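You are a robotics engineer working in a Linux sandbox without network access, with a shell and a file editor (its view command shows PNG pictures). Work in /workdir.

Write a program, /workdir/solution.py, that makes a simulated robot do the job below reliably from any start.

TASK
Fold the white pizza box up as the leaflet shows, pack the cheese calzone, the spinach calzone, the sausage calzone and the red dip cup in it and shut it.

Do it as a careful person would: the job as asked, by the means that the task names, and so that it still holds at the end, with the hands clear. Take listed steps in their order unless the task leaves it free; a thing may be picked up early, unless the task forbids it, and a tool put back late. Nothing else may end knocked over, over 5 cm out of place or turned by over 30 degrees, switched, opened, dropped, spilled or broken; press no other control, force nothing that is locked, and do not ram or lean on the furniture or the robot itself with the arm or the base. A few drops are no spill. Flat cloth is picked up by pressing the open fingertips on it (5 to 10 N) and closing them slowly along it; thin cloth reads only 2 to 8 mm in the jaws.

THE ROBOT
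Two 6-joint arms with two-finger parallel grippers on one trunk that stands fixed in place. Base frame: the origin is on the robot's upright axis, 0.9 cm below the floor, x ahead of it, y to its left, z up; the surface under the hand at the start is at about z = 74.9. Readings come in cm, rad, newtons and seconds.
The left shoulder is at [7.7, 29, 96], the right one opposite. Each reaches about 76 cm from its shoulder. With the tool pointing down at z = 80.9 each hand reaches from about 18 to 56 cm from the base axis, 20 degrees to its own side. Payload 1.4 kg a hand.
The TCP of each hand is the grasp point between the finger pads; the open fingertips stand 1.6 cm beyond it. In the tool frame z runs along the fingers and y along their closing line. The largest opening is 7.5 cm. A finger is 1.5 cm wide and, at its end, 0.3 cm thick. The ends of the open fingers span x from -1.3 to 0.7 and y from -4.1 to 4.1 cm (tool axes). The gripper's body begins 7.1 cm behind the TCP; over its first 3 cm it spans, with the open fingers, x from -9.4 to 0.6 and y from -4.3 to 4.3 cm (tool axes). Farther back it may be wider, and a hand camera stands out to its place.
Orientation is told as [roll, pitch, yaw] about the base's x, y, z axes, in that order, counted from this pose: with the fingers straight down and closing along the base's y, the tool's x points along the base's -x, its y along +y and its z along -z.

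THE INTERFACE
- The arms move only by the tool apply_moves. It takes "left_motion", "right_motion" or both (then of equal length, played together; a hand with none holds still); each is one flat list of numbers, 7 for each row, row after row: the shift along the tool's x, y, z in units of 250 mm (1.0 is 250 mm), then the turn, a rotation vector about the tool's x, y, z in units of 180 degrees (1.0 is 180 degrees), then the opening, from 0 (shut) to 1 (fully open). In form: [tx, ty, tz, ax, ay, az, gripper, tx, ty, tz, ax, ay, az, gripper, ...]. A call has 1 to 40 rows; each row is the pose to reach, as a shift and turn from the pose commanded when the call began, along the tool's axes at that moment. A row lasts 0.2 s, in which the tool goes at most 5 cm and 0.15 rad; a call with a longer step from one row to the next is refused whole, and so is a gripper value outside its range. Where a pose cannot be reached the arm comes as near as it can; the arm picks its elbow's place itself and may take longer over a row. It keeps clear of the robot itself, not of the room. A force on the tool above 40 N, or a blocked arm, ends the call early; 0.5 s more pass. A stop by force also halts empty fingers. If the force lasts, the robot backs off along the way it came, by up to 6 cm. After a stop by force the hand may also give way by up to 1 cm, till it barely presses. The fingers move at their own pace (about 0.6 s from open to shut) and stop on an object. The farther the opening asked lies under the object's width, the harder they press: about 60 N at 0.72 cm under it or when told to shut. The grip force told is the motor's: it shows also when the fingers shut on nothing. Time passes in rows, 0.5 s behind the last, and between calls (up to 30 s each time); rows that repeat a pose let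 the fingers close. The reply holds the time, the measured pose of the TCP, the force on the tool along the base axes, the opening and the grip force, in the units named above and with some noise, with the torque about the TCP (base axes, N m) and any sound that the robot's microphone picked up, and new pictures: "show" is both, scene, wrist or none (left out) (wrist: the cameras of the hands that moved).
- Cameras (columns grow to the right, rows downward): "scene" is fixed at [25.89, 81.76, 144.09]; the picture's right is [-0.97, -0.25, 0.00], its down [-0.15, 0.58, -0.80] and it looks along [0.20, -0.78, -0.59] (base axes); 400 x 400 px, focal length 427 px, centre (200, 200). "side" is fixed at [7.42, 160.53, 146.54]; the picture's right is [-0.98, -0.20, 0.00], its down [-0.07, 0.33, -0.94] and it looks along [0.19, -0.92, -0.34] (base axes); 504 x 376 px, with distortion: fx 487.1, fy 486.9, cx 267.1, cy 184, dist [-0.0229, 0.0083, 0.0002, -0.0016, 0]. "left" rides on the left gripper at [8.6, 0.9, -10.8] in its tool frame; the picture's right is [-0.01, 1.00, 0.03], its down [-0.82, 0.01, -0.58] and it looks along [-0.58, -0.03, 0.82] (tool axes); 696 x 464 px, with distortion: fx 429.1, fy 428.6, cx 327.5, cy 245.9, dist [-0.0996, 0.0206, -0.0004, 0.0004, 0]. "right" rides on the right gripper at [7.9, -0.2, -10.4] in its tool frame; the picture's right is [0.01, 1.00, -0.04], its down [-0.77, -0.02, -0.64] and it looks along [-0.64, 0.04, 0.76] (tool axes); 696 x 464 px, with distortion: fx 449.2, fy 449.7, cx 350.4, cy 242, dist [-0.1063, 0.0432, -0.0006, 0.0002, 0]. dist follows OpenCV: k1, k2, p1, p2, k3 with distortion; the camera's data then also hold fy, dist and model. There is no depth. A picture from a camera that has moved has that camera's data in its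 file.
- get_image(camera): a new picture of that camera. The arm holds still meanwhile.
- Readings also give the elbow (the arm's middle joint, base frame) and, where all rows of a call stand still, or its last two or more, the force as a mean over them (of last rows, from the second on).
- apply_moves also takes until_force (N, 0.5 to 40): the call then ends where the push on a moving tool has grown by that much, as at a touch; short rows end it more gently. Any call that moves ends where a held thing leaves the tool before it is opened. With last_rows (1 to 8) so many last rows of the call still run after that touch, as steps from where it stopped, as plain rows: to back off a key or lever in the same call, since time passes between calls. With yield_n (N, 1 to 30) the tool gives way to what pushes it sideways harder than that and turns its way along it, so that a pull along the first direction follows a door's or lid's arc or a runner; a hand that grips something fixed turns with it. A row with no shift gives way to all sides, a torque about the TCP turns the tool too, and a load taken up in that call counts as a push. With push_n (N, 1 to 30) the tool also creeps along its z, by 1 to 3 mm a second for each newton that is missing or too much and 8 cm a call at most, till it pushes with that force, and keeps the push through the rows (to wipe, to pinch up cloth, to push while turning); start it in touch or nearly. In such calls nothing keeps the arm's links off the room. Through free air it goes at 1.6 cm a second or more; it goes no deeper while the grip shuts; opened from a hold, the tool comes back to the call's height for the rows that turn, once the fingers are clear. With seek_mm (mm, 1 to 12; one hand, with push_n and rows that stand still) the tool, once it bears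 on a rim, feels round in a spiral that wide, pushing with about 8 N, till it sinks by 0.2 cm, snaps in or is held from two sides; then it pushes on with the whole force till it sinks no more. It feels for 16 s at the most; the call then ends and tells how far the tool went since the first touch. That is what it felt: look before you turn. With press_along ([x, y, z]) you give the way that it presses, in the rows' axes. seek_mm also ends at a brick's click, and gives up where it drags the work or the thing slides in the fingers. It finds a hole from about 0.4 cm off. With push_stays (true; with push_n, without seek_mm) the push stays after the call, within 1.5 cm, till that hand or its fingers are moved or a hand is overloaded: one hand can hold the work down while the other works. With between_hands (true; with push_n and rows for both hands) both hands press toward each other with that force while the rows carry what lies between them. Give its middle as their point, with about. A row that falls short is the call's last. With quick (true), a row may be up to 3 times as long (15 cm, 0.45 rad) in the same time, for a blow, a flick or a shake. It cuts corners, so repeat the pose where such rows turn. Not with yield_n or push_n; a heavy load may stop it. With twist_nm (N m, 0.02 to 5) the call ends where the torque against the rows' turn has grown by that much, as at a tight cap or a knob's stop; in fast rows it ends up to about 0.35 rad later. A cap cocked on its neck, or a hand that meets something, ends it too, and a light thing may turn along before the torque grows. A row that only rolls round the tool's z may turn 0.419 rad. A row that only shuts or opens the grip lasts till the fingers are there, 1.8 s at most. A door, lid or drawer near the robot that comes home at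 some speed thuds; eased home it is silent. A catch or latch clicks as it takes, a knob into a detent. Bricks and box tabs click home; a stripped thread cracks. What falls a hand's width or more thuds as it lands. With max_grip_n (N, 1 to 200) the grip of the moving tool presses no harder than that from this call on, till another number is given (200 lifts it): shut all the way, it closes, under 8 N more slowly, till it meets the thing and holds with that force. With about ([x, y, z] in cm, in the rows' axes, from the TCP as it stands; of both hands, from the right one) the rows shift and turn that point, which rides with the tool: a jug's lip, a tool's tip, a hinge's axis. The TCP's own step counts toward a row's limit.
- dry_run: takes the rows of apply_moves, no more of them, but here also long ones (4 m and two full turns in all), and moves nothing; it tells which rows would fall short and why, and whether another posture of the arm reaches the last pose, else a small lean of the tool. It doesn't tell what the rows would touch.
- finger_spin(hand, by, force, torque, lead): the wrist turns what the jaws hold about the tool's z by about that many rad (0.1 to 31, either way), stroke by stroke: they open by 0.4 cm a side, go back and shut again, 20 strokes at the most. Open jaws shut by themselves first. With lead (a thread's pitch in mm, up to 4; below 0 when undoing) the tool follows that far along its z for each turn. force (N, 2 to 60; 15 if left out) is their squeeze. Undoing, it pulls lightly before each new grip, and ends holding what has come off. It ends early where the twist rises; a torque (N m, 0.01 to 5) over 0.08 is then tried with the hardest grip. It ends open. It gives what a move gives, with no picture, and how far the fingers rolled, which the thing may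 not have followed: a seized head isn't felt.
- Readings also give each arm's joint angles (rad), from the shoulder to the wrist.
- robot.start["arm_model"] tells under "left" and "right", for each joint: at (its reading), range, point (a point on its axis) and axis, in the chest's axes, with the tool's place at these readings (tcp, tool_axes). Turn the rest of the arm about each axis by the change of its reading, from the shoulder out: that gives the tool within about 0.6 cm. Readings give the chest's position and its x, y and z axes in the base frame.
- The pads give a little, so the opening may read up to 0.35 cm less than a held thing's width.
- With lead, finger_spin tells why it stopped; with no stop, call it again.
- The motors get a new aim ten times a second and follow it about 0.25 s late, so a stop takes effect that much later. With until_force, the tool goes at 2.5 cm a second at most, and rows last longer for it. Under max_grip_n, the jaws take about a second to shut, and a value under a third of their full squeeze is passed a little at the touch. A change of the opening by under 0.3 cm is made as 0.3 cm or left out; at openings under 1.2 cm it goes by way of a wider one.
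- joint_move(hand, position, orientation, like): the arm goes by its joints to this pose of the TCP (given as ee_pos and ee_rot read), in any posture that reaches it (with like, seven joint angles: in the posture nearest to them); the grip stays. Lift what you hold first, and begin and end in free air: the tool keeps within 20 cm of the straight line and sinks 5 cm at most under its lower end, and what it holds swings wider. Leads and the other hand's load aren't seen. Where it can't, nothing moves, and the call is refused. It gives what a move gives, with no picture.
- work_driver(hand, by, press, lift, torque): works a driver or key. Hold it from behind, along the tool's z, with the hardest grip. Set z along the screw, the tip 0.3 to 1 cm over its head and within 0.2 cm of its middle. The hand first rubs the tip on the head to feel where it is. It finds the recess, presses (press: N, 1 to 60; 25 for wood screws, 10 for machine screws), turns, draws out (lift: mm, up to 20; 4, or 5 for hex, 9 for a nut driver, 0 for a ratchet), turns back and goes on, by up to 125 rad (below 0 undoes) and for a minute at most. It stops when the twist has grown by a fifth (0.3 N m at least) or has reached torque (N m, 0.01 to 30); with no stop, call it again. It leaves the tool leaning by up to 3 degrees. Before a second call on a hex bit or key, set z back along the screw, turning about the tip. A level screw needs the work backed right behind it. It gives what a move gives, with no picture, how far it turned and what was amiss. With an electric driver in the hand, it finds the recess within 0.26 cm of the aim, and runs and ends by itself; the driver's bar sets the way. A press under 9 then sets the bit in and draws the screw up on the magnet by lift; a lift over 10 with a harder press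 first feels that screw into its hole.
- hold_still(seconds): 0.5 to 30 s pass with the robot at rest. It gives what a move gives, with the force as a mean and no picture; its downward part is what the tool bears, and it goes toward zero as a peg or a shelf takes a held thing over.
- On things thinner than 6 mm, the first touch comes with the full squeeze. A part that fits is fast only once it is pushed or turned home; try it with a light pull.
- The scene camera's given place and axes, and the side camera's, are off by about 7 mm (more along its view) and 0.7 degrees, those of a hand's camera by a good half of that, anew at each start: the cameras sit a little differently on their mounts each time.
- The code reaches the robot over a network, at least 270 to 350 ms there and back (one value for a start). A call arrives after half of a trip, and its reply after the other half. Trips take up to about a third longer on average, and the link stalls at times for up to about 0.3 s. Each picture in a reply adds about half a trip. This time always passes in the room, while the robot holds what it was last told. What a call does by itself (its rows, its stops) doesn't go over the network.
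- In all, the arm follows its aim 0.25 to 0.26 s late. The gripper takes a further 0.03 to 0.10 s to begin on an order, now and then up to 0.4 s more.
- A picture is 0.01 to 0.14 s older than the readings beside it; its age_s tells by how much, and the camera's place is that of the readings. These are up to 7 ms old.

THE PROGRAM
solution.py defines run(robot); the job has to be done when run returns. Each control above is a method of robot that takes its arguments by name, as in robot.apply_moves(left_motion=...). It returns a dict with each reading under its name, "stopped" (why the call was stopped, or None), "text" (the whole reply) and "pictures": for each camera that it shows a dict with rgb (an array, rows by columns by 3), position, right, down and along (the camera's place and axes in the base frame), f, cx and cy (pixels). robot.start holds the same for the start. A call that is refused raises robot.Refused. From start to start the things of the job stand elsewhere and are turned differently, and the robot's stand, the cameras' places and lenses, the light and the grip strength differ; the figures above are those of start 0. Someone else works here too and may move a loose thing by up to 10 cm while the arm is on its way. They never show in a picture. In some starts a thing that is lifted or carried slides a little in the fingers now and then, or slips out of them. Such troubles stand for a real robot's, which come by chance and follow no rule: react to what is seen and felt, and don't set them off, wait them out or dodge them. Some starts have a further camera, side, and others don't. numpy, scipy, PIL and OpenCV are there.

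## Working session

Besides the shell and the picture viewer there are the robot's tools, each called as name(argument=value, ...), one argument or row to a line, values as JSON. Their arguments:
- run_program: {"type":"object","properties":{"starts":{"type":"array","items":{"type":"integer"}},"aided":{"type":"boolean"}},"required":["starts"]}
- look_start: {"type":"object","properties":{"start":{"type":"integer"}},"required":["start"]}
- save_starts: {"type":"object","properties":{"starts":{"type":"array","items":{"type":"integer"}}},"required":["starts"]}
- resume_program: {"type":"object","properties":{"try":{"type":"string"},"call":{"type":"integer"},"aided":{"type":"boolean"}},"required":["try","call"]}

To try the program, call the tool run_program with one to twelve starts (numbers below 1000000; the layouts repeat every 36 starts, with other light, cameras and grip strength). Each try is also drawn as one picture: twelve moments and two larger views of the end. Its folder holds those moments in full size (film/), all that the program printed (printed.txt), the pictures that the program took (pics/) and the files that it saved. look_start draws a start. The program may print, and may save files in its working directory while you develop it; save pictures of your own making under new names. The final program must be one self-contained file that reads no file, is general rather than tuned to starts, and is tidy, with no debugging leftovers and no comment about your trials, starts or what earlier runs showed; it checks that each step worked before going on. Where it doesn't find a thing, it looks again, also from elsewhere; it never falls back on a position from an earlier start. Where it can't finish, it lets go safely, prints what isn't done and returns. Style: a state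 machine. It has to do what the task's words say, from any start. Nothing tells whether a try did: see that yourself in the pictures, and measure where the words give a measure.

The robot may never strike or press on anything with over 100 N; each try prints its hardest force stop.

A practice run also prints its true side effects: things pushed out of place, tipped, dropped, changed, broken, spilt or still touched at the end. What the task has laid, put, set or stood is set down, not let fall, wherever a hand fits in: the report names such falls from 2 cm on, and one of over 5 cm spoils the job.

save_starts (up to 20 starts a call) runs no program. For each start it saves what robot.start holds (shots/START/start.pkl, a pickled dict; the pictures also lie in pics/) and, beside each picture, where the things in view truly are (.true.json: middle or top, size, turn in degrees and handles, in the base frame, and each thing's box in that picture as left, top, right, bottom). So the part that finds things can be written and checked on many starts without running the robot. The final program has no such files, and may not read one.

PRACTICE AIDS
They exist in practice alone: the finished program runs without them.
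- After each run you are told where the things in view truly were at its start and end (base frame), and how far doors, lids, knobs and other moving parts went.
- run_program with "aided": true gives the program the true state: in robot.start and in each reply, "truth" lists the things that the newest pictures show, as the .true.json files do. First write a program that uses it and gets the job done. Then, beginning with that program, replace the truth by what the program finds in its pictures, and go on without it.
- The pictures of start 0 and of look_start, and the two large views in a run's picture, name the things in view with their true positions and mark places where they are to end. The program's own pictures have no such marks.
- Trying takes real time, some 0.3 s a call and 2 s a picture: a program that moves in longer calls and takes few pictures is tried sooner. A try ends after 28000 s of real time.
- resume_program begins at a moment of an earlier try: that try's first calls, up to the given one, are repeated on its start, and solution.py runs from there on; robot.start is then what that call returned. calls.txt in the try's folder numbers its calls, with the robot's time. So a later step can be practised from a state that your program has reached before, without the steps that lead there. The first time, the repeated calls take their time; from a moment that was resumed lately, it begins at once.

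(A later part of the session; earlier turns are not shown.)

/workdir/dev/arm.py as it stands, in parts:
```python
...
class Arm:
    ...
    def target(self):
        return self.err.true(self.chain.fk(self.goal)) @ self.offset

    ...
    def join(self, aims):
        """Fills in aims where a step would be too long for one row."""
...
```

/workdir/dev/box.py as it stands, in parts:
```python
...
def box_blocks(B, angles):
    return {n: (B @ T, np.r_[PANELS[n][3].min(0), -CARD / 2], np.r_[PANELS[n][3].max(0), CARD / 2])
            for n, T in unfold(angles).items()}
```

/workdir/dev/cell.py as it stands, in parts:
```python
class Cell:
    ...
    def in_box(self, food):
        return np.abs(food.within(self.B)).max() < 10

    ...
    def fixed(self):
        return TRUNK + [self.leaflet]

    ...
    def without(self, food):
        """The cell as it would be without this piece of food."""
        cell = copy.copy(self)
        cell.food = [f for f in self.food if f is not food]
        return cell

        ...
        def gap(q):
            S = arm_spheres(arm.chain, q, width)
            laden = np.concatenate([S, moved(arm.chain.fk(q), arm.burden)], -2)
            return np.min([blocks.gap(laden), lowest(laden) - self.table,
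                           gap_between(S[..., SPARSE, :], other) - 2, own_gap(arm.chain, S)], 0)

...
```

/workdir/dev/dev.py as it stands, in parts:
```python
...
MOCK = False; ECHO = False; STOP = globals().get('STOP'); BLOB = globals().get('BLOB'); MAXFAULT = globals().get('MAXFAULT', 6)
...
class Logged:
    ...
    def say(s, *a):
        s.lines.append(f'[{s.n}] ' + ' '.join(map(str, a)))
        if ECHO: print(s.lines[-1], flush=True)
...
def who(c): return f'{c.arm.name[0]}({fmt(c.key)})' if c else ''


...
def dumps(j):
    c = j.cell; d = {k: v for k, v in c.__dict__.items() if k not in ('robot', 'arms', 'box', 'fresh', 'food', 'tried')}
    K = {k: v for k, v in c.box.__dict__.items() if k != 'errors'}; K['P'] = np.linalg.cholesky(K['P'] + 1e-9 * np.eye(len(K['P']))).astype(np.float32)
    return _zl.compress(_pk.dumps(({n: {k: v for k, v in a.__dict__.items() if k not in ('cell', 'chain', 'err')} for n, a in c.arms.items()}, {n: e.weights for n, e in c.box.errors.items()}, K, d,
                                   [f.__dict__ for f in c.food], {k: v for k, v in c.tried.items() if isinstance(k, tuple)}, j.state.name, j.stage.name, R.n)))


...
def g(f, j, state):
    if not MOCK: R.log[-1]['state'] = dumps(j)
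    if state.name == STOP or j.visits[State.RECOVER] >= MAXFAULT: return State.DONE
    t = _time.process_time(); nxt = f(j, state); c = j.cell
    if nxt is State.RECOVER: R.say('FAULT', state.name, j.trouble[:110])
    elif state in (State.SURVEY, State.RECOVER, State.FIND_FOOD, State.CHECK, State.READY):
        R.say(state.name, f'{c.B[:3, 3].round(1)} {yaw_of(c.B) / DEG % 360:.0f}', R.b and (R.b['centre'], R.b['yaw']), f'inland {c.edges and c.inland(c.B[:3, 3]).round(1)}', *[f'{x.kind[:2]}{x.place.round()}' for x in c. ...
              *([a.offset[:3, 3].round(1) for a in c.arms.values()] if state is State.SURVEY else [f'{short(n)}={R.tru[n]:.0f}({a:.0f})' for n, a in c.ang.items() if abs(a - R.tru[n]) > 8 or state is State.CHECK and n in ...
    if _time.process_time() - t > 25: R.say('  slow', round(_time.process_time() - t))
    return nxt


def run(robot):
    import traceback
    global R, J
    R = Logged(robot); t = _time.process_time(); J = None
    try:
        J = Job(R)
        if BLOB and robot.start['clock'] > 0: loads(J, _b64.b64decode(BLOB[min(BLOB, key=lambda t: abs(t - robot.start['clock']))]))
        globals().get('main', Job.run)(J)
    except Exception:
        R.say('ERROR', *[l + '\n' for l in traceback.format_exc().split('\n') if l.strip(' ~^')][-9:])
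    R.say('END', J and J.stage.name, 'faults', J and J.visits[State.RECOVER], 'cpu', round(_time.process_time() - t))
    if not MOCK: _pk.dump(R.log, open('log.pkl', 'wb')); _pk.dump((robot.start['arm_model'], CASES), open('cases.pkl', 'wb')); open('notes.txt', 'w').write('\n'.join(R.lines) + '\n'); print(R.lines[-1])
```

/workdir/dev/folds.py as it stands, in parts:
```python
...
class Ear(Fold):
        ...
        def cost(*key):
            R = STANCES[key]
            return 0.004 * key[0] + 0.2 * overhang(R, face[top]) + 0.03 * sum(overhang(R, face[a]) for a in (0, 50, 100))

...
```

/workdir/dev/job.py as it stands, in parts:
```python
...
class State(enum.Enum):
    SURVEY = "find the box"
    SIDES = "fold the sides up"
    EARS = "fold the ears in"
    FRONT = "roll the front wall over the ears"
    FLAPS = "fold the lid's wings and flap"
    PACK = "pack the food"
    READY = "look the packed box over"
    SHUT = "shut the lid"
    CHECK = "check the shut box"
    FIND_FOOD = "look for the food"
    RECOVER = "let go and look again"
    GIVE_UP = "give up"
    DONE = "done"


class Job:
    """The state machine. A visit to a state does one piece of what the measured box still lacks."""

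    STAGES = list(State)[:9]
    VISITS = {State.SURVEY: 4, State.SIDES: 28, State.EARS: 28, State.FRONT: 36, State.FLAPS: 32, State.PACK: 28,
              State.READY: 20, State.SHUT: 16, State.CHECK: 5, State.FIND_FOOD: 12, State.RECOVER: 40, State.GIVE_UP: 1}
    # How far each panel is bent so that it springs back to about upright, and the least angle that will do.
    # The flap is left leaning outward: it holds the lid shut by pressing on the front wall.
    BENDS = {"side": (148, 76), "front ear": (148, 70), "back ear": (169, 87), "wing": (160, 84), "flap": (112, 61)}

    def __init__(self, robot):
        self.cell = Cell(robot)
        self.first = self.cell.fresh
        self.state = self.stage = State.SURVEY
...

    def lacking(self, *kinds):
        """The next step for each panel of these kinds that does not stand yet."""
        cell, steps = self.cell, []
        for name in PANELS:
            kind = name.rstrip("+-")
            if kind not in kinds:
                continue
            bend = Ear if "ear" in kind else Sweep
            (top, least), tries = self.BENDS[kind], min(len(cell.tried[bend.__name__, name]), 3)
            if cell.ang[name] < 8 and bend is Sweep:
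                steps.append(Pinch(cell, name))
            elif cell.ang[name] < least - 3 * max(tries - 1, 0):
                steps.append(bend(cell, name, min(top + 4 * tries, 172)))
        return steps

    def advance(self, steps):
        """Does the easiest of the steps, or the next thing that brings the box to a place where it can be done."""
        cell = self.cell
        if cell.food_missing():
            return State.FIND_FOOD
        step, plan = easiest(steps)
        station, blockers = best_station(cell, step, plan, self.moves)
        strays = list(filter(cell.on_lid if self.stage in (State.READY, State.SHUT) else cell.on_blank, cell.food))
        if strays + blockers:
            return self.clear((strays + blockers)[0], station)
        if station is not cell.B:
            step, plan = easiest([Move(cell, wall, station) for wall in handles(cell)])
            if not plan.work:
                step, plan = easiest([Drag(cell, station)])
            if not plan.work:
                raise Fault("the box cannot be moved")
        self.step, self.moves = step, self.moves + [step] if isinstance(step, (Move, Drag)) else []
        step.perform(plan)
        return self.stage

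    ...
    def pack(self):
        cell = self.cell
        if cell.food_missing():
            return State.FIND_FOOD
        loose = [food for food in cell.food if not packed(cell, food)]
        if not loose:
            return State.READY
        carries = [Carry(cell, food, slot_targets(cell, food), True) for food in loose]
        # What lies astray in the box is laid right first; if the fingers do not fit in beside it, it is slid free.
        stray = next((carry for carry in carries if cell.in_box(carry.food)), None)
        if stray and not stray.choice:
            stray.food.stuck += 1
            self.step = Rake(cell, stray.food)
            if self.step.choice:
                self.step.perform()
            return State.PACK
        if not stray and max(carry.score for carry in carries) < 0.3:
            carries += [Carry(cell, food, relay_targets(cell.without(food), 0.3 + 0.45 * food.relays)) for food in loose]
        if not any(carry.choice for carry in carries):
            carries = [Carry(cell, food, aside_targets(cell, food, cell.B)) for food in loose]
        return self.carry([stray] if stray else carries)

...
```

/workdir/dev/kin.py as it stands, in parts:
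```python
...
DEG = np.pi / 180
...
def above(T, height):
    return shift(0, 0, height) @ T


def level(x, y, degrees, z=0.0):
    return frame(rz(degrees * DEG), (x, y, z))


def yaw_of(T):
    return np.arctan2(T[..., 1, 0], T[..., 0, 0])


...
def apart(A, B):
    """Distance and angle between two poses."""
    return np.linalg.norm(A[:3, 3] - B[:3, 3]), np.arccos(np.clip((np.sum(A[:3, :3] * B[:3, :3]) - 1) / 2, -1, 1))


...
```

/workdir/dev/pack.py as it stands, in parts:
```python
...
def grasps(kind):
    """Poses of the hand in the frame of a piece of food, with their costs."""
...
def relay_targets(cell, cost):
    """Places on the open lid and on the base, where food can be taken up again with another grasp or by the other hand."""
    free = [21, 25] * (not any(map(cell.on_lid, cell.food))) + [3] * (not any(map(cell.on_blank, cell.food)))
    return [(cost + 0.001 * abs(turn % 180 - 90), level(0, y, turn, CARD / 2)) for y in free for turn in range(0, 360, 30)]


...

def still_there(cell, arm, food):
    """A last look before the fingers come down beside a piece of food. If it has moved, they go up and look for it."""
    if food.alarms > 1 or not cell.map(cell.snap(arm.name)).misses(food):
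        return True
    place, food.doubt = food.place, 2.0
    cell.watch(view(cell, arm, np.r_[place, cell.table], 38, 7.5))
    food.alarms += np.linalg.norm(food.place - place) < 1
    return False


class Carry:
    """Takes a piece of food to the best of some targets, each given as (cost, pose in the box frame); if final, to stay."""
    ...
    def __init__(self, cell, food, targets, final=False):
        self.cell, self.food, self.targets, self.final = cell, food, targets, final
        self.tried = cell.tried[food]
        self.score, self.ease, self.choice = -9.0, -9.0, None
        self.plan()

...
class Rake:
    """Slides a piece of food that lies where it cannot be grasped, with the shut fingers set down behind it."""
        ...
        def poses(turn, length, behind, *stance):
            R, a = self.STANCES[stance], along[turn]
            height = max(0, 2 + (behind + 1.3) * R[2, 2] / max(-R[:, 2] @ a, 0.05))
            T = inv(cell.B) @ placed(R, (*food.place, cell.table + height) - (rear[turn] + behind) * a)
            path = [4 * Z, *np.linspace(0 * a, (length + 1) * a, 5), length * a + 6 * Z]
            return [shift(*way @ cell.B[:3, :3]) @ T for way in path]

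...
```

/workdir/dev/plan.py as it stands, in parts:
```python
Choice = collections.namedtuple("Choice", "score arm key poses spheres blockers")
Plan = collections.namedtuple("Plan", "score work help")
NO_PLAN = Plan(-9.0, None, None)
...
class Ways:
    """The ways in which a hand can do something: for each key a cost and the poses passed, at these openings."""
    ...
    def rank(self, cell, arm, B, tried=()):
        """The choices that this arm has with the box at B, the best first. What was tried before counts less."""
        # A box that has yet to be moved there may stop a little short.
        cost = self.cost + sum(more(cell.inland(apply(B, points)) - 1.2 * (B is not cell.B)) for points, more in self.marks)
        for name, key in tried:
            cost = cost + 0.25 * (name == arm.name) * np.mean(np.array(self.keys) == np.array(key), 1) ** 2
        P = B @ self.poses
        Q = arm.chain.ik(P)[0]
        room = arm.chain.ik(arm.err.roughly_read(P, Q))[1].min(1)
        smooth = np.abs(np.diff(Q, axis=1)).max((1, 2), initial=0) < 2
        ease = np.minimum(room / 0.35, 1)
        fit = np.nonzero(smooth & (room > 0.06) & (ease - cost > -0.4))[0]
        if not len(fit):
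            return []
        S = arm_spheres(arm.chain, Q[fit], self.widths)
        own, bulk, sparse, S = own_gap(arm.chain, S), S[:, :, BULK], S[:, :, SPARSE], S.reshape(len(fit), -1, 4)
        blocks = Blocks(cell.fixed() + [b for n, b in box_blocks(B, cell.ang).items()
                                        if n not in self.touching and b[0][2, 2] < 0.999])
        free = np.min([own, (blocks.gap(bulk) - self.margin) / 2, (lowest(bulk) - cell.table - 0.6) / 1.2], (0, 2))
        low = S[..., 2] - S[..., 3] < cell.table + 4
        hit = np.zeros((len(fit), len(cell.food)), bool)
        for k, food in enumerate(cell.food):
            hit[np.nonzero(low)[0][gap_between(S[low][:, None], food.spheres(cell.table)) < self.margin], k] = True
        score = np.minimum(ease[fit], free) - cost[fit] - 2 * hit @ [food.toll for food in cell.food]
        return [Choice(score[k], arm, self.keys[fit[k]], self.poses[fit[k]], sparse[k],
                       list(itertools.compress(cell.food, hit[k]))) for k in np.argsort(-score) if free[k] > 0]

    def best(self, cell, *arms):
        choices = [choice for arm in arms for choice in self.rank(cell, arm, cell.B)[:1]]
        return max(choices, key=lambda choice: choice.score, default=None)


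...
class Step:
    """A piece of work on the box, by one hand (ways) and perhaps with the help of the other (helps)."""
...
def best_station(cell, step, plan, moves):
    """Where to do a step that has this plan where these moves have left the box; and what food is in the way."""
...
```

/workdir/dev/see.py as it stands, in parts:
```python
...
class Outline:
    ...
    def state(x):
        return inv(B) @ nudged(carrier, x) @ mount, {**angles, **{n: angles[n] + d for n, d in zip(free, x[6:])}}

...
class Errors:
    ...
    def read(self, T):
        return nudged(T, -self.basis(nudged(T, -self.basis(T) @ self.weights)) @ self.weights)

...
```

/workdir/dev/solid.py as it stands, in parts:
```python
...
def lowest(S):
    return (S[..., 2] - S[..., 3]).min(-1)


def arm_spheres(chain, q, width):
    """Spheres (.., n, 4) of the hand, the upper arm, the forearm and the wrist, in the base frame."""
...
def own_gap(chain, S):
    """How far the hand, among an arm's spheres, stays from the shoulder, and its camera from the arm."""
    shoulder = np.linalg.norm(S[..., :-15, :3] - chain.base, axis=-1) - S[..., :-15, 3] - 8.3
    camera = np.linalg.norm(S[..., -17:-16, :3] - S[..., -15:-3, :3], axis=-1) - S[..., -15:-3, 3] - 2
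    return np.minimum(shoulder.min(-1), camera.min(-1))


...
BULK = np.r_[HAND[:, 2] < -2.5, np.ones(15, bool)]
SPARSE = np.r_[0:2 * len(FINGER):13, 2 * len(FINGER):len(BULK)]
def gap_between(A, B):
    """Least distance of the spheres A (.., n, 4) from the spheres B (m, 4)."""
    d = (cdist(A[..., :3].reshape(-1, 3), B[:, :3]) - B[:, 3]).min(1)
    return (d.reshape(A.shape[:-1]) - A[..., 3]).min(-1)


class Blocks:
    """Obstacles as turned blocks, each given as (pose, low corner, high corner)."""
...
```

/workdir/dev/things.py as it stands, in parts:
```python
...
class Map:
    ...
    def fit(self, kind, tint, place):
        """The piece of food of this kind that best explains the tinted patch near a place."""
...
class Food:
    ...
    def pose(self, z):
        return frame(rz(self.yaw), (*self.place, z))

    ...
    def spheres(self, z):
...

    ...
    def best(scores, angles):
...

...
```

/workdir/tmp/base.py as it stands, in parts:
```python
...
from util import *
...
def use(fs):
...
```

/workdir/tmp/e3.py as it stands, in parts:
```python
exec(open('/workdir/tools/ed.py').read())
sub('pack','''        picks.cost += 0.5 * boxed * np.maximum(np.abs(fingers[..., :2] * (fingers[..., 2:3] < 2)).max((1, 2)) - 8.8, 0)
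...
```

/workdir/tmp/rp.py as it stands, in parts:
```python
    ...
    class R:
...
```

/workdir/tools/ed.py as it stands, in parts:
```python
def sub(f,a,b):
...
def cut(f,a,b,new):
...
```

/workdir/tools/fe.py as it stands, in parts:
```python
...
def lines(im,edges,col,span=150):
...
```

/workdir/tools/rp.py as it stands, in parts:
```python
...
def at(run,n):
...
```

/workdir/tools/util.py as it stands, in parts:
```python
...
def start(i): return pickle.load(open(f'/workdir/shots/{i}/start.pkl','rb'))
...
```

```bash
cd /workdir && export OMP_NUM_THREADS=1 && cat > tmp/e.py <<'E'
exec(open('/workdir/tools/ed.py').read())
cut('plan','''        if not len(fit):
            return []
        S = arm_spheres''','''    def best(self''','''        parts = (fit[k:k + 300] for k in range(0, len(fit), 300))
        choices = [choice for part in parts for choice in self.clear(cell, arm, B, part, Q[part], ease[part], cost[part])]
        return sorted(choices, key=lambda choice: -choice.score)

    def clear(self, cell, arm, B, numbers, Q, ease, cost):
        """Those of these ways in which the arm, at these joint angles, keeps clear of all but the food."""
        S = arm_spheres(arm.chain, Q, self.widths)
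        own, bulk, sparse, S = own_gap(arm.chain, S), S[:, :, BULK], S[:, :, SPARSE], S.reshape(len(Q), -1, 4)
        blocks = Blocks(cell.fixed() + [b for n, b in box_blocks(B, cell.ang).items()
                                        if n not in self.touching and b[0][2, 2] < 0.999])
        free = np.min([own, (blocks.gap(bulk) - self.margin) / 2, (lowest(bulk) - cell.table - 0.6) / 1.2], (0, 2))
        low = S[..., 2] - S[..., 3] < cell.table + 4
        hit = np.zeros((len(Q), len(cell.food)), bool)
        for k, food in enumerate(cell.food):
            hit[np.nonzero(low)[0][gap_between(S[low][:, None], food.spheres(cell.table)) < self.margin], k] = True
        score = np.minimum(ease, free) - cost - 2 * hit @ [food.toll for food in cell.food]
        return [Choice(score[k], arm, self.keys[n], self.poses[n], sparse[k], list(itertools.compress(cell.food, hit[k])))
                for k, n in enumerate(numbers) if free[k] > 0]

''')
sub('pack','''def still_there(''','''class Handover(Step):
    """Stands for the packing when a place for the box is chosen: both hands have to reach the open lid from above."""

    STATION = (42.5, 16, 177)

    def __init__(self, cell):
        super().__init__(cell, "lid")
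        self.ways = Ways(itertools.product((90, 270), range(-30, 31, 10)), lambda turn, tilt: 0.01 * abs(tilt),
                         lambda turn, tilt: [level(0, 21, turn, z) @ grasps("calzone")[0, 0, tilt, 0, 0][0] for z in (0, 8)], 7.5)

    def plan(self, B, least=-1.0):
        choices = [choice for arm in self.cell.arms.values() for choice in self.ways.rank(self.cell, arm, B)[:1]]
        return Plan(min(choice.score for choice in choices), choices[0], None) if len(choices) == 2 else NO_PLAN

    def perform(self, plan):
        """Nothing is left to do once the box lies there."""


def still_there(''')
E
python3 tmp/e.py; cat tools/ed.py; cat > tmp/t1.py <<'E'
import tracemalloc,time,resource
exec(open('/workdir/tools/rp.py').read())
J=at('098_start437',509); c=J.cell
def m(name,f):
    tracemalloc.start(); t=time.process_time(); r=f(); print(name,'peak MB',tracemalloc.get_traced_memory()[1]>>20,'s',round(time.process_time()-t,1)); tracemalloc.stop(); return r
f=[f for f in c.food if c.in_box(f) and f.kind=='calzone'][0]
m('rake in box',lambda:Rake(c,f))
f=[f for f in c.food if not c.in_box(f)][0]
m('rake',lambda:Rake(c,f))
J=at('105_start451',557); c=J.cell
h=Handover(c)
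for yaw in (177,169):
  for y in (7,10,12,15,18,24,28): print(yaw,y,*[f'{h.plan(level(x,y,yaw,c.B[2,3])).score:5.2f}' for x in (38,40,42,44,46,48,50,52)])
B,b=m('station',lambda:best_station(c,h,h.plan(c.B),[])); print(B[:2,3],yaw_of(B)/DEG,b)
E
python3 tmp/t1.py
```

```text
def sub(f,a,b):
    f='/workdir/dev/'+f+'.py'; s=open(f).read(); assert s.count(a)==1,(f,a,s.count(a)); open(f,'w').write(s.replace(a,b))
def cut(f,a,b,new):
    f='/workdir/dev/'+f+'.py'; s=open(f).read(); assert s.count(a)==1,(f,a,s.count(a)); i=s.index(a); j=s.index(b,i) if b else len(s); open(f,'w').write(s[:i]+new+s[j:])
rake in box peak MB 93 s 5.0
rake peak MB 90 s 4.6
177 7  0.70  0.70  0.44 -0.06 -9.00 -9.00 -9.00 -9.00
177 10  0.80  0.70  0.70  0.64  0.11 -9.00 -9.00 -9.00
177 12  0.80  0.80  0.70  0.70  0.54 -0.02 -9.00 -9.00
177 15  0.90  0.89  0.80  0.80  0.70  0.57 -0.01 -9.00
177 18  0.90  0.90  0.90  0.80  0.80  0.70  0.52 -0.09
177 24  0.90  0.90  0.90  0.80  0.80  0.42  0.40  0.12
177 28  0.90  0.80  0.80  0.66  0.40  0.40  0.00 -9.00
169 7  0.80  0.70  0.70  0.42 -0.09 -9.00 -9.00 -9.00
169 10  0.80  0.80  0.76  0.70  0.60  0.07 -9.00 -9.00
169 12  0.90  0.84  0.80  0.78  0.70  0.49 -0.07 -9.00
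169 15  0.90  0.90  0.90  0.80  0.80  0.70  0.52 -0.07
169 18  0.90  0.90  0.90  0.90  0.90  0.80  0.70  0.45
169 24  0.90  0.90  0.90  0.90  0.80  0.80  0.76  0.40
169 28  0.90  0.90  0.80  0.80  0.80  0.43  0.40  0.40
station peak MB 1 s 0.1
[42.5 16. ] 177.0 []
```

```bash
cd /workdir && export OMP_NUM_THREADS=1 && cat > tmp/e.py <<'E'
exec(open('/workdir/tools/ed.py').read())
sub('job','''    FIND_FOOD = "look for the food"
''','''    FIND_FOOD = "look for the food"
    ALIGN = "bring the box within reach of both hands"
''')
sub('job','''State.CHECK: 5, State.FIND_FOOD: 12, State.RECOVER: 40, State.GIVE_UP: 1}''','''State.CHECK: 5, State.FIND_FOOD: 12, State.ALIGN: 4, State.RECOVER: 40,
              State.GIVE_UP: 1}''')
sub('job','''    def lacking(self''','''    def align(self):
        return self.advance([Handover(self.cell)])

    def lacking(self''')
sub('job','''        strays = list(filter(cell.on_lid if self.stage in (State.READY, State.SHUT) else cell.on_blank, cell.food))''',
'''        strays = list(filter(cell.on_lid if self.visits[State.PACK] else cell.on_blank, cell.food))''')
sub('job','''            return State.READY
        carries = [Carry(cell, food, slot''','''            return State.READY
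        if self.visits[State.ALIGN] < self.VISITS[State.ALIGN] and Handover(cell).plan(cell.B).score < 0.35:
            return State.ALIGN
        self.moves = []
        carries = [Carry(cell, food, slot''')
sub('job','''            carries += [Carry(cell, food, relay_targets(cell.without(food), 0.3 + 0.45 * food.relays)) for food in loose]''',
'''            carries += [Carry(cell, food, relay_targets(cell.without(food), 0.3 + 0.45 * food.relays)) for food in loose]''')
sub('pack','''        self.cell, self.food, self.targets, self.final = cell, food, targets, final
''','''        self.cell, self.food, self.final = cell, food, final
        changes = [apart(cell.B @ T, food.pose(cell.table)) for _, T in targets]
        self.targets = [target for target, (distance, angle) in zip(targets, changes) if final or distance > 3 or angle > 0.7]
''')
sub('dev','''    if nxt is State.RECOVER: R.say('FAULT', state.name, j.trouble[:110])
''','''    if nxt is State.RECOVER: R.say('FAULT', state.name, j.trouble[:110]); MOCK or (open('notes.txt', 'w').write('\\n'.join(R.lines) + '\\n'), open('state.pkl', 'wb').write(dumps(j)))
''')
sub('dev','''    import traceback
''','''    import traceback, faulthandler, resource
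    if not MOCK: faulthandler.enable(open('crash.txt', 'w'))
''')
sub('dev',''''cpu', round(_time.process_time() - t))
    if not''',''''cpu', round(_time.process_time() - t), 'MB', resource.getrusage(0).ru_maxrss >> 10)
    R.lines.insert(0, 'limits ' + str([resource.getrlimit(k) for k in (resource.RLIMIT_AS, resource.RLIMIT_CPU, resource.RLIMIT_DATA)]))
    if not''')
E
python3 tmp/e.py && sed -i 's/changes = \[apart(cell.B @ T/shifts = [apart(cell.B @ T/; s/in zip(targets, changes)/in zip(targets, shifts)/' dev/pack.py && ./mk x8 && (python3 tools/mock.py 19 3 & python3 tools/mock.py 6 22; wait) 2>&1 | tail; cat > tmp/t1.py <<'E'
exec(open('/workdir/tools/rp.py').read())
J=at('105_start451',557); c=J.cell
J.visits[State.PACK]=1; print(J.pack())
Step.perform=lambda s,p:print(type(s).__name__,s.name,s.target[:2,3],who(p.work),p.score)
print(J.align())
E
python3 tmp/t1.py
```

```text
19 [567] END CHECK faults 0 cpu 24 MB 312 moves 4 carries 4
6 [623] END CHECK faults 0 cpu 45 MB 409 moves 6 carries 7
3 [648] END CHECK faults 0 cpu 47 MB 342 moves 9 carries 6
22 [591] END CHECK faults 0 cpu 28 MB 591 moves 3 carries 6
State.ALIGN
Move side+ [42.5 16. ] l(0,-1,0,1) 1.0
State.FLAPS
```

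run_program(
  starts=[454,451,455,456,457,458,459,460,461,462,463,464],
  aided=true,
)

```text
start 454: the program ran to its end; ended at 2064 s after 672 calls; force stops 0; side effects: none; picture: runs/106_start454/film.png
truly, at the start (base frame, cm): white pizza box middle [41.6, 22.0, 73.5], turned -177.0 degrees; cheese calzone middle [31.1, -35.8, 74.4], turned 66.0 degrees; white pizza box inside top [41.6, 21.9, 73.7], turned -177.0 degrees; spinach calzone middle [27.0, 52.6, 74.4], turned 132.0 degrees; sausage calzone middle [55.5, 52.8, 74.4], turned 137.0 degrees; red dip cup middle [32.7, -17.6, 74.7], turned -81.0 degrees; white pizza box front wall middle [41.0, 35.4, 73.5], turned to -0.0 degrees (shut 90.0, open 0.0); white pizza box wall top middle [40.8, 38.3, 73.5], turned to -0.0 degrees (shut 90.0, open 0.0); white pizza box right lid wing middle [31.0, -5.0, 73.5], turned to 0.0 degrees (shut 90.0, open 0.0); white pizza box right back ear middle [29.4, 8.2, 73.5], turned to 0.0 degrees (shut 90.0, open 0.0); white pizza box inner wall middle [40.7, 41.3, 73.5], turned to 0.0 degrees (shut 90.0, open 0.0); white pizza box right front ear middle [28.2, 34.7, 73.5], turned to -0.0 degrees (shut 90.0, open 0.0); white pizza box right side middle [28.8, 21.5, 73.5], turned to 0.0 degrees (shut 90.0, open 0.0); white pizza box lid middle [42.8, -4.1, 73.5], turned to 0.0 degrees (shut 90.0, open 0.0); white pizza box left front ear middle [53.8, 35.9, 73.5], turned to -0.0 degrees (shut 90.0, open 0.0); white pizza box back wall middle [42.2, 8.7, 73.5], turned to -0.0 degrees (shut 90.0, open 0.0)
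truly, at the end (base frame, cm): white pizza box middle [41.9, 14.6, 73.5], turned 179.0 degrees; cheese calzone middle [45.0, 19.7, 74.7], turned 179.0 degrees; white pizza box inside top [41.9, 14.5, 73.7], turned 179.0 degrees; spinach calzone middle [36.9, 17.5, 74.7], turned 91.0 degrees; sausage calzone middle [47.4, 11.2, 74.7], turned 90.0 degrees; red dip cup middle [36.7, 8.1, 75.0], turned -53.0 degrees; white pizza box right front ear middle [34.8, 25.0, 76.2], turned to 89.6 degrees (shut 90.0, open 0.0); white pizza box wall top middle [42.0, 25.0, 78.9], turned to 81.0 degrees (shut 90.0, open 0.0); white pizza box front wall middle [42.0, 25.3, 76.2], turned to 89.5 degrees (shut 90.0, open 0.0); white pizza box inner wall middle [42.0, 24.6, 76.3], turned to 98.2 degrees (shut 90.0, open 0.0); white pizza box lid flap middle [42.0, 24.2, 75.9], turned to 86.1 degrees (shut 90.0, open 0.0); white pizza box left front ear middle [49.3, 24.9, 76.2], turned to 89.6 degrees (shut 90.0, open 0.0); white pizza box right side middle [31.8, 14.7, 76.2], turned to 89.7 degrees (shut 90.0, open 0.0); white pizza box right lid wing middle [32.2, 14.3, 76.4], turned to 89.1 degrees (shut 90.0, open 0.0); white pizza box lid middle [41.9, 13.9, 78.5], turned to 93.8 degrees (shut 90.0, open 0.0); filling hopper middle [61.7, -58.3, 76.6], turned 93.0 degrees
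truly, parts that move: white pizza box front wall turns from 90 (shut) to 0 (open) degrees: -0 at the start, -13.1 to 91.7 on the way, 89.5 at the end; white pizza box wall top turns from 90 (shut) to 0 (open) degrees: -0 at the start, -0.4 to 81.7 on the way, 81 at the end; white pizza box right lid wing turns from 90 (shut) to 0 (open) degrees: 0 at the start, 0 to 172 on the way, 89.1 at the end; white pizza box right back ear turns from 90 (shut) to 0 (open) degrees: 0 at the start, -19.8 to 172 on the way, 92.6 at the end; white pizza box inner wall turns from 90 (shut) to 0 (open) degrees: 0 at the start, 0 to 123.7 on the way, 98.2 at the end; white pizza box right front ear turns from 90 (shut) to 0 (open) degrees: -0 at the start, -19.9 to 155.8 on the way, 89.6 at the end; white pizza box right side turns from 90 (shut) to 0 (open) degrees: 0 at the start, 0 to 143.5 on the way, 89.7 at the end; white pizza box lid turns from 90 (shut) to 0 (open) degrees: 0 at the start, -3.7 to 93.8 on the way, 93.8 at the end
[672] END CHECK faults 0 cpu 215 MB 622

start 451: the program ran to its end; ended at 2345 s after 723 calls; force stops 0; side effects: none; picture: runs/106_start451/film.png
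truly, at the start (base frame, cm): white pizza box middle [49.1, 9.8, 74.9], turned 173.0 degrees; cheese calzone middle [46.2, 35.3, 75.8], turned -166.0 degrees; white pizza box inside top [49.1, 9.6, 75.1], turned 173.0 degrees; spinach calzone middle [65.7, 48.4, 75.8], turned 109.0 degrees; sausage calzone middle [65.0, -41.9, 75.8], turned 44.0 degrees; red dip cup middle [66.8, -30.0, 76.1], turned -57.0 degrees; white pizza box right side middle [36.4, 11.3, 74.9], turned to 0.0 degrees (shut 90.0, open 0.0); white pizza box right back ear middle [34.8, -1.9, 74.9], turned to 0.0 degrees (shut 90.0, open 0.0); white pizza box right front ear middle [37.9, 24.5, 74.9], turned to -0.0 degrees (shut 90.0, open 0.0); white pizza box right lid wing middle [34.3, -15.1, 74.9], turned to 0.0 degrees (shut 90.0, open 0.0); white pizza box back wall middle [47.5, -3.4, 74.9], turned to -0.0 degrees (shut 90.0, open 0.0); white pizza box front wall middle [50.7, 23.0, 74.9], turned to -0.0 degrees (shut 90.0, open 0.0); white pizza box lid middle [46.0, -16.1, 74.9], turned to 0.0 degrees (shut 90.0, open 0.0); white pizza box wall top middle [51.0, 26.0, 74.9], turned to -0.0 degrees (shut 90.0, open 0.0); white pizza box inner wall middle [51.4, 28.9, 74.9], turned to -0.0 degrees (shut 90.0, open 0.0); white pizza box lid flap middle [44.6, -28.4, 74.9], turned to 0.0 degrees (shut 90.0, open 0.0)
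truly, at the end (base frame, cm): white pizza box middle [43.6, 14.8, 74.9], turned 177.0 degrees; cheese calzone middle [46.5, 19.8, 76.1], turned 178.0 degrees; white pizza box inside top [43.6, 14.7, 75.1], turned 177.0 degrees; spinach calzone middle [40.5, 9.2, 76.1], turned -5.0 degrees; sausage calzone middle [38.9, 18.8, 76.1], turned -93.0 degrees; red dip cup middle [48.7, 9.3, 76.4], turned -64.0 degrees; white pizza box right front ear middle [36.9, 25.5, 77.6], turned to 89.6 degrees (shut 90.0, open 0.0); white pizza box wall top middle [44.1, 25.2, 80.3], turned to 81.2 degrees (shut 90.0, open 0.0); white pizza box front wall middle [44.1, 25.5, 77.6], turned to 89.5 degrees (shut 90.0, open 0.0); white pizza box inner wall middle [44.1, 24.8, 77.7], turned to 97.9 degrees (shut 90.0, open 0.0); white pizza box lid flap middle [44.1, 24.4, 77.4], turned to 88.4 degrees (shut 90.0, open 0.0); white pizza box right side middle [33.5, 15.3, 77.6], turned to 89.6 degrees (shut 90.0, open 0.0); white pizza box right lid wing middle [33.9, 15.1, 77.8], turned to 88.1 degrees (shut 90.0, open 0.0); white pizza box left front ear middle [51.4, 24.8, 77.6], turned to 89.6 degrees (shut 90.0, open 0.0); white pizza box lid middle [43.6, 14.3, 79.9], turned to 91.9 degrees (shut 90.0, open 0.0); white pizza box left lid wing middle [53.1, 14.2, 77.8], turned to 95.0 degrees (shut 90.0, open 0.0)
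truly, parts that move: white pizza box right side turns from 90 (shut) to 0 (open) degrees: 0 at the start, 0 to 157.7 on the way, 89.6 at the end; white pizza box right back ear turns from 90 (shut) to 0 (open) degrees: 0 at the start, -67.7 to 172 on the way, 92.8 at the end; white pizza box right front ear turns from 90 (shut) to 0 (open) degrees: -0 at the start, -64.6 to 153.2 on the way, 89.6 at the end; white pizza box right lid wing turns from 90 (shut) to 0 (open) degrees: 0 at the start, 0 to 153.2 on the way, 88.1 at the end; white pizza box back wall turns from 90 (shut) to 0 (open) degrees: -0 at the start, -5.6 to 90.5 on the way, 90 at the end; white pizza box front wall turns from 90 (shut) to 0 (open) degrees: -0 at the start, -0.1 to 90.6 on the way, 89.5 at the end; white pizza box lid turns from 90 (shut) to 0 (open) degrees: 0 at the start, -3.4 to 91.9 on the way, 91.9 at the end; white pizza box wall top turns from 90 (shut) to 0 (open) degrees: -0 at the start, -0.6 to 81.7 on the way, 81.2 at the end
[723] END CHECK faults 1 cpu 280 MB 444

start 455: the program ran to its end; ended at 2099 s after 679 calls; force stops 0; side effects: none; picture: runs/106_start455/film.png
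truly, at the start (base frame, cm): white pizza box middle [42.1, 4.7, 73.8], turned 171.0 degrees; cheese calzone middle [64.5, -38.2, 74.7], turned -140.0 degrees; white pizza box inside top [42.1, 4.5, 74.0], turned 171.0 degrees; spinach calzone middle [39.7, 38.2, 74.7], turned 61.0 degrees; sausage calzone middle [70.1, 36.4, 74.7], turned -90.0 degrees; red dip cup middle [44.8, -42.3, 75.0], turned -51.0 degrees; white pizza box right front ear middle [31.6, 19.9, 73.8], turned to -0.0 degrees (shut 90.0, open 0.0); white pizza box front wall middle [44.3, 17.9, 73.8], turned to -0.0 degrees (shut 90.0, open 0.0); white pizza box wall top middle [44.8, 20.8, 73.8], turned to -0.0 degrees (shut 90.0, open 0.0); white pizza box inner wall middle [45.2, 23.7, 73.8], turned to 0.0 degrees (shut 90.0, open 0.0); white pizza box right side middle [29.5, 6.8, 73.8], turned to 0.0 degrees (shut 90.0, open 0.0); white pizza box lid flap middle [35.8, -33.3, 73.8], turned to 0.0 degrees (shut 90.0, open 0.0); white pizza box left front ear middle [56.9, 15.7, 73.8], turned to -0.0 degrees (shut 90.0, open 0.0); white pizza box left side middle [54.7, 2.6, 73.8], turned to 0.0 degrees (shut 90.0, open 0.0); white pizza box right back ear middle [27.3, -6.3, 73.8], turned to 0.0 degrees (shut 90.0, open 0.0); white pizza box back wall middle [39.9, -8.4, 73.8], turned to -0.0 degrees (shut 90.0, open 0.0)
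truly, at the end (base frame, cm): white pizza box middle [38.1, 14.0, 73.8], turned -175.0 degrees; cheese calzone middle [43.7, 11.2, 75.0], turned -85.0 degrees; white pizza box inside top [38.1, 13.8, 74.0], turned -175.0 degrees; spinach calzone middle [32.7, 16.5, 75.0], turned -85.0 degrees; sausage calzone middle [40.2, 19.3, 75.0], turned -176.0 degrees; red dip cup middle [33.3, 7.5, 75.3], turned -16.0 degrees; white pizza box wall top middle [37.1, 24.3, 79.2], turned to 81.3 degrees (shut 90.0, open 0.0); white pizza box right front ear middle [29.9, 23.6, 76.5], turned to 89.6 degrees (shut 90.0, open 0.0); white pizza box front wall middle [37.1, 24.6, 76.5], turned to 89.5 degrees (shut 90.0, open 0.0); white pizza box inner wall middle [37.2, 23.9, 76.6], turned to 97.8 degrees (shut 90.0, open 0.0); white pizza box lid flap middle [37.2, 23.5, 76.8], turned to 87.2 degrees (shut 90.0, open 0.0); white pizza box left front ear middle [44.3, 25.0, 76.5], turned to 89.6 degrees (shut 90.0, open 0.0); white pizza box right side middle [28.0, 13.0, 76.5], turned to 89.6 degrees (shut 90.0, open 0.0); white pizza box right lid wing middle [28.5, 12.7, 76.9], turned to 89.7 degrees (shut 90.0, open 0.0); white pizza box lid middle [38.2, 13.3, 79.0], turned to 92.6 degrees (shut 90.0, open 0.0); white pizza box left lid wing middle [47.8, 14.5, 76.9], turned to 89.9 degrees (shut 90.0, open 0.0)
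truly, parts that move: white pizza box right front ear turns from 90 (shut) to 0 (open) degrees: -0 at the start, -17.5 to 164.1 on the way, 89.6 at the end; white pizza box front wall turns from 90 (shut) to 0 (open) degrees: -0 at the start, -8.1 to 91.6 on the way, 89.5 at the end; white pizza box wall top turns from 90 (shut) to 0 (open) degrees: -0 at the start, -0.1 to 82 on the way, 81.3 at the end; white pizza box inner wall turns from 90 (shut) to 0 (open) degrees: 0 at the start, -0.1 to 123.3 on the way, 97.8 at the end; white pizza box right side turns from 90 (shut) to 0 (open) degrees: 0 at the start, 0 to 142.6 on the way, 89.6 at the end; white pizza box lid flap turns from 90 (shut) to 0 (open) degrees: 0 at the start, 0 to 130.7 on the way, 87.2 at the end; white pizza box left front ear turns from 90 (shut) to 0 (open) degrees: -0 at the start, -5.1 to 145.5 on the way, 89.6 at the end; white pizza box left side turns from 90 (shut) to 0 (open) degrees: 0 at the start, 0 to 137.1 on the way, 88.8 at the end
[679] END CHECK faults 1 cpu 235 MB 472

start 456: the program ran to its end; ended at 2304 s after 733 calls; force stops 0; side effects: none; picture: runs/106_start456/film.png
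truly, at the start (base frame, cm): white pizza box middle [48.0, 13.8, 73.8], turned 161.0 degrees; cheese calzone middle [53.6, 43.7, 74.7], turned -164.0 degrees; white pizza box inside top [48.0, 13.6, 73.9], turned 161.0 degrees; spinach calzone middle [29.6, 37.0, 74.7], turned -96.0 degrees; sausage calzone middle [58.4, -43.0, 74.7], turned -98.0 degrees; red dip cup middle [38.5, -37.1, 74.9], turned 1.0 degrees; white pizza box right lid wing middle [28.3, -7.5, 73.8], turned to 0.0 degrees (shut 90.0, open 0.0); white pizza box lid middle [39.6, -10.9, 73.8], turned to 0.0 degrees (shut 90.0, open 0.0); white pizza box right back ear middle [31.7, 5.4, 73.8], turned to 0.0 degrees (shut 90.0, open 0.0); white pizza box lid flap middle [35.6, -22.6, 73.8], turned to 0.0 degrees (shut 90.0, open 0.0); white pizza box back wall middle [43.8, 1.2, 73.8], turned to -0.0 degrees (shut 90.0, open 0.0); white pizza box right front ear middle [40.2, 30.5, 73.8], turned to -0.0 degrees (shut 90.0, open 0.0); white pizza box left lid wing middle [50.7, -15.1, 73.8], turned to 0.0 degrees (shut 90.0, open 0.0); white pizza box right side middle [35.9, 17.9, 73.8], turned to 0.0 degrees (shut 90.0, open 0.0); white pizza box left back ear middle [55.9, -2.9, 73.8], turned to 0.0 degrees (shut 90.0, open 0.0); white pizza box inner wall middle [54.3, 32.0, 73.8], turned to 0.0 degrees (shut 90.0, open 0.0)
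truly, at the end (base frame, cm): white pizza box middle [44.7, 15.2, 73.8], turned 178.0 degrees; cheese calzone middle [49.8, 12.5, 75.0], turned 88.0 degrees; white pizza box inside top [44.7, 15.0, 73.9], turned 178.0 degrees; spinach calzone middle [47.3, 20.1, 75.0], turned 178.0 degrees; sausage calzone middle [39.4, 18.5, 75.0], turned -92.0 degrees; red dip cup middle [38.8, 9.7, 75.2], turned 59.0 degrees; white pizza box right front ear middle [37.8, 25.8, 76.5], turned to 89.6 degrees (shut 90.0, open 0.0); white pizza box wall top middle [45.0, 25.5, 79.1], turned to 81.2 degrees (shut 90.0, open 0.0); white pizza box front wall middle [45.0, 25.9, 76.5], turned to 89.5 degrees (shut 90.0, open 0.0); white pizza box inner wall middle [45.0, 25.2, 76.6], turned to 98.0 degrees (shut 90.0, open 0.0); white pizza box lid flap middle [45.0, 24.8, 76.2], turned to 88.3 degrees (shut 90.0, open 0.0); white pizza box right side middle [34.5, 15.5, 76.5], turned to 89.4 degrees (shut 90.0, open 0.0); white pizza box right lid wing middle [34.9, 15.3, 76.6], turned to 89.2 degrees (shut 90.0, open 0.0); white pizza box left front ear middle [52.2, 25.3, 76.5], turned to 89.6 degrees (shut 90.0, open 0.0); white pizza box lid middle [44.6, 14.7, 78.8], turned to 92.0 degrees (shut 90.0, open 0.0)
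truly, parts that move: white pizza box right lid wing turns from 90 (shut) to 0 (open) degrees: 0 at the start, 0 to 167.9 on the way, 89.2 at the end; white pizza box lid turns from 90 (shut) to 0 (open) degrees: 0 at the start, -3.8 to 92 on the way, 92 at the end; white pizza box right back ear turns from 90 (shut) to 0 (open) degrees: 0 at the start, -18.9 to 171.7 on the way, 89.6 at the end; white pizza box lid flap turns from 90 (shut) to 0 (open) degrees: 0 at the start, 0 to 127.2 on the way, 88.3 at the end; white pizza box back wall turns from 90 (shut) to 0 (open) degrees: -0 at the start, -0.2 to 90.5 on the way, 89.9 at the end; white pizza box right front ear turns from 90 (shut) to 0 (open) degrees: -0 at the start, -18.9 to 156.1 on the way, 89.6 at the end; white pizza box left lid wing turns from 90 (shut) to 0 (open) degrees: 0 at the start, 0 to 157.5 on the way, 89.9 at the end; white pizza box right side turns from 90 (shut) to 0 (open) degrees: 0 at the start, 0 to 143.2 on the way, 89.4 at the end
[733] END CHECK faults 0 cpu 244 MB 390

start 457: the program ran to its end; ended at 1939 s after 628 calls; force stops 0; side effects: none; picture: runs/106_start457/film.png
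truly, at the start (base frame, cm): white pizza box middle [42.9, 12.0, 74.2], turned -166.0 degrees; cheese calzone middle [37.8, 40.8, 75.0], turned 59.0 degrees; white pizza box inside top [43.0, 11.8, 74.3], turned -166.0 degrees; spinach calzone middle [58.5, 44.3, 75.0], turned -174.0 degrees; sausage calzone middle [64.7, -42.7, 75.0], turned 81.0 degrees; red dip cup middle [42.9, -39.3, 75.3], turned -121.0 degrees; white pizza box front wall middle [39.6, 24.9, 74.2], turned to -0.0 degrees (shut 90.0, open 0.0); white pizza box wall top middle [38.9, 27.8, 74.2], turned to -0.0 degrees (shut 90.0, open 0.0); white pizza box inner wall middle [38.2, 30.6, 74.2], turned to 0.0 degrees (shut 90.0, open 0.0); white pizza box right front ear middle [27.3, 21.6, 74.2], turned to -0.0 degrees (shut 90.0, open 0.0); white pizza box right lid wing middle [38.1, -16.6, 74.2], turned to 0.0 degrees (shut 90.0, open 0.0); white pizza box right back ear middle [33.8, -4.0, 74.2], turned to 0.0 degrees (shut 90.0, open 0.0); white pizza box right side middle [30.5, 8.8, 74.2], turned to 0.0 degrees (shut 90.0, open 0.0); white pizza box left front ear middle [52.1, 28.0, 74.2], turned to -0.0 degrees (shut 90.0, open 0.0); white pizza box lid middle [49.4, -13.3, 74.2], turned to 0.0 degrees (shut 90.0, open 0.0); white pizza box back wall middle [46.2, -0.9, 74.2], turned to -0.0 degrees (shut 90.0, open 0.0)
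truly, at the end (base frame, cm): white pizza box middle [45.8, 16.6, 74.2], turned 179.0 degrees; cheese calzone middle [42.5, 10.7, 75.3], turned -1.0 degrees; white pizza box inside top [45.8, 16.4, 74.3], turned 179.0 degrees; spinach calzone middle [48.7, 21.3, 75.3], turned 178.0 degrees; sausage calzone middle [50.8, 12.3, 75.3], turned 88.0 degrees; red dip cup middle [40.4, 21.7, 75.6], turned 26.0 degrees; white pizza box right front ear middle [38.8, 27.1, 76.8], turned to 89.6 degrees (shut 90.0, open 0.0); white pizza box wall top middle [46.1, 26.9, 79.5], turned to 80.2 degrees (shut 90.0, open 0.0); white pizza box front wall middle [46.1, 27.2, 76.8], turned to 89.6 degrees (shut 90.0, open 0.0); white pizza box inner wall middle [46.0, 26.5, 77.0], turned to 98.9 degrees (shut 90.0, open 0.0); white pizza box lid flap middle [46.0, 26.1, 76.6], turned to 86.2 degrees (shut 90.0, open 0.0); white pizza box right side middle [35.7, 16.8, 76.8], turned to 89.6 degrees (shut 90.0, open 0.0); white pizza box right lid wing middle [36.1, 16.4, 77.0], turned to 89.4 degrees (shut 90.0, open 0.0); white pizza box left front ear middle [53.3, 26.7, 76.8], turned to 89.6 degrees (shut 90.0, open 0.0); white pizza box lid middle [45.8, 15.9, 79.1], turned to 93.7 degrees (shut 90.0, open 0.0); white pizza box right back ear middle [38.4, 6.4, 76.8], turned to 90.4 degrees (shut 90.0, open 0.0)
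truly, parts that move: white pizza box front wall turns from 90 (shut) to 0 (open) degrees: -0 at the start, -0.1 to 91.7 on the way, 89.6 at the end; white pizza box wall top turns from 90 (shut) to 0 (open) degrees: -0 at the start, -0.4 to 80.5 on the way, 80.2 at the end; white pizza box inner wall turns from 90 (shut) to 0 (open) degrees: 0 at the start, 0 to 124.3 on the way, 98.9 at the end; white pizza box right front ear turns from 90 (shut) to 0 (open) degrees: -0 at the start, -27.9 to 157.3 on the way, 89.6 at the end; white pizza box right lid wing turns from 90 (shut) to 0 (open) degrees: 0 at the start, 0 to 172 on the way, 89.4 at the end; white pizza box right back ear turns from 90 (shut) to 0 (open) degrees: 0 at the start, -27.9 to 168.4 on the way, 90.4 at the end; white pizza box right side turns from 90 (shut) to 0 (open) degrees: 0 at the start, 0 to 146.9 on the way, 89.6 at the end; white pizza box left front ear turns from 90 (shut) to 0 (open) degrees: -0 at the start, -10.1 to 150 on the way, 89.6 at the end
[628] END CHECK faults 0 cpu 212 MB 412

start 458: the program ran to its end; ended at 2408 s after 762 calls; force stops 0; side effects: none; picture: runs/106_start458/film.png
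truly, at the start (base frame, cm): white pizza box middle [46.6, 8.0, 74.0], turned -155.0 degrees; cheese calzone middle [52.5, 41.3, 74.8], turned -163.0 degrees; white pizza box inside top [46.7, 7.9, 74.1], turned -155.0 degrees; spinach calzone middle [38.6, 38.6, 74.8], turned -48.0 degrees; sausage calzone middle [74.1, -35.8, 74.8], turned -10.0 degrees; red dip cup middle [38.3, -38.8, 75.1], turned 140.0 degrees; white pizza box right back ear middle [40.7, -9.4, 74.0], turned to 0.0 degrees (shut 90.0, open 0.0); white pizza box right lid wing middle [47.2, -21.0, 74.0], turned to 0.0 degrees (shut 90.0, open 0.0); white pizza box right front ear middle [29.4, 14.6, 74.0], turned to -0.0 degrees (shut 90.0, open 0.0); white pizza box right side middle [35.0, 2.6, 74.0], turned to 0.0 degrees (shut 90.0, open 0.0); white pizza box wall top middle [39.7, 22.8, 74.0], turned to -0.0 degrees (shut 90.0, open 0.0); white pizza box front wall middle [40.9, 20.1, 74.0], turned to -0.0 degrees (shut 90.0, open 0.0); white pizza box inner wall middle [38.4, 25.5, 74.0], turned to 0.0 degrees (shut 90.0, open 0.0); white pizza box back wall middle [52.3, -4.0, 74.0], turned to -0.0 degrees (shut 90.0, open 0.0); white pizza box lid middle [57.8, -15.6, 74.0], turned to 0.0 degrees (shut 90.0, open 0.0); white pizza box left front ear middle [52.5, 25.5, 74.0], turned to -0.0 degrees (shut 90.0, open 0.0)
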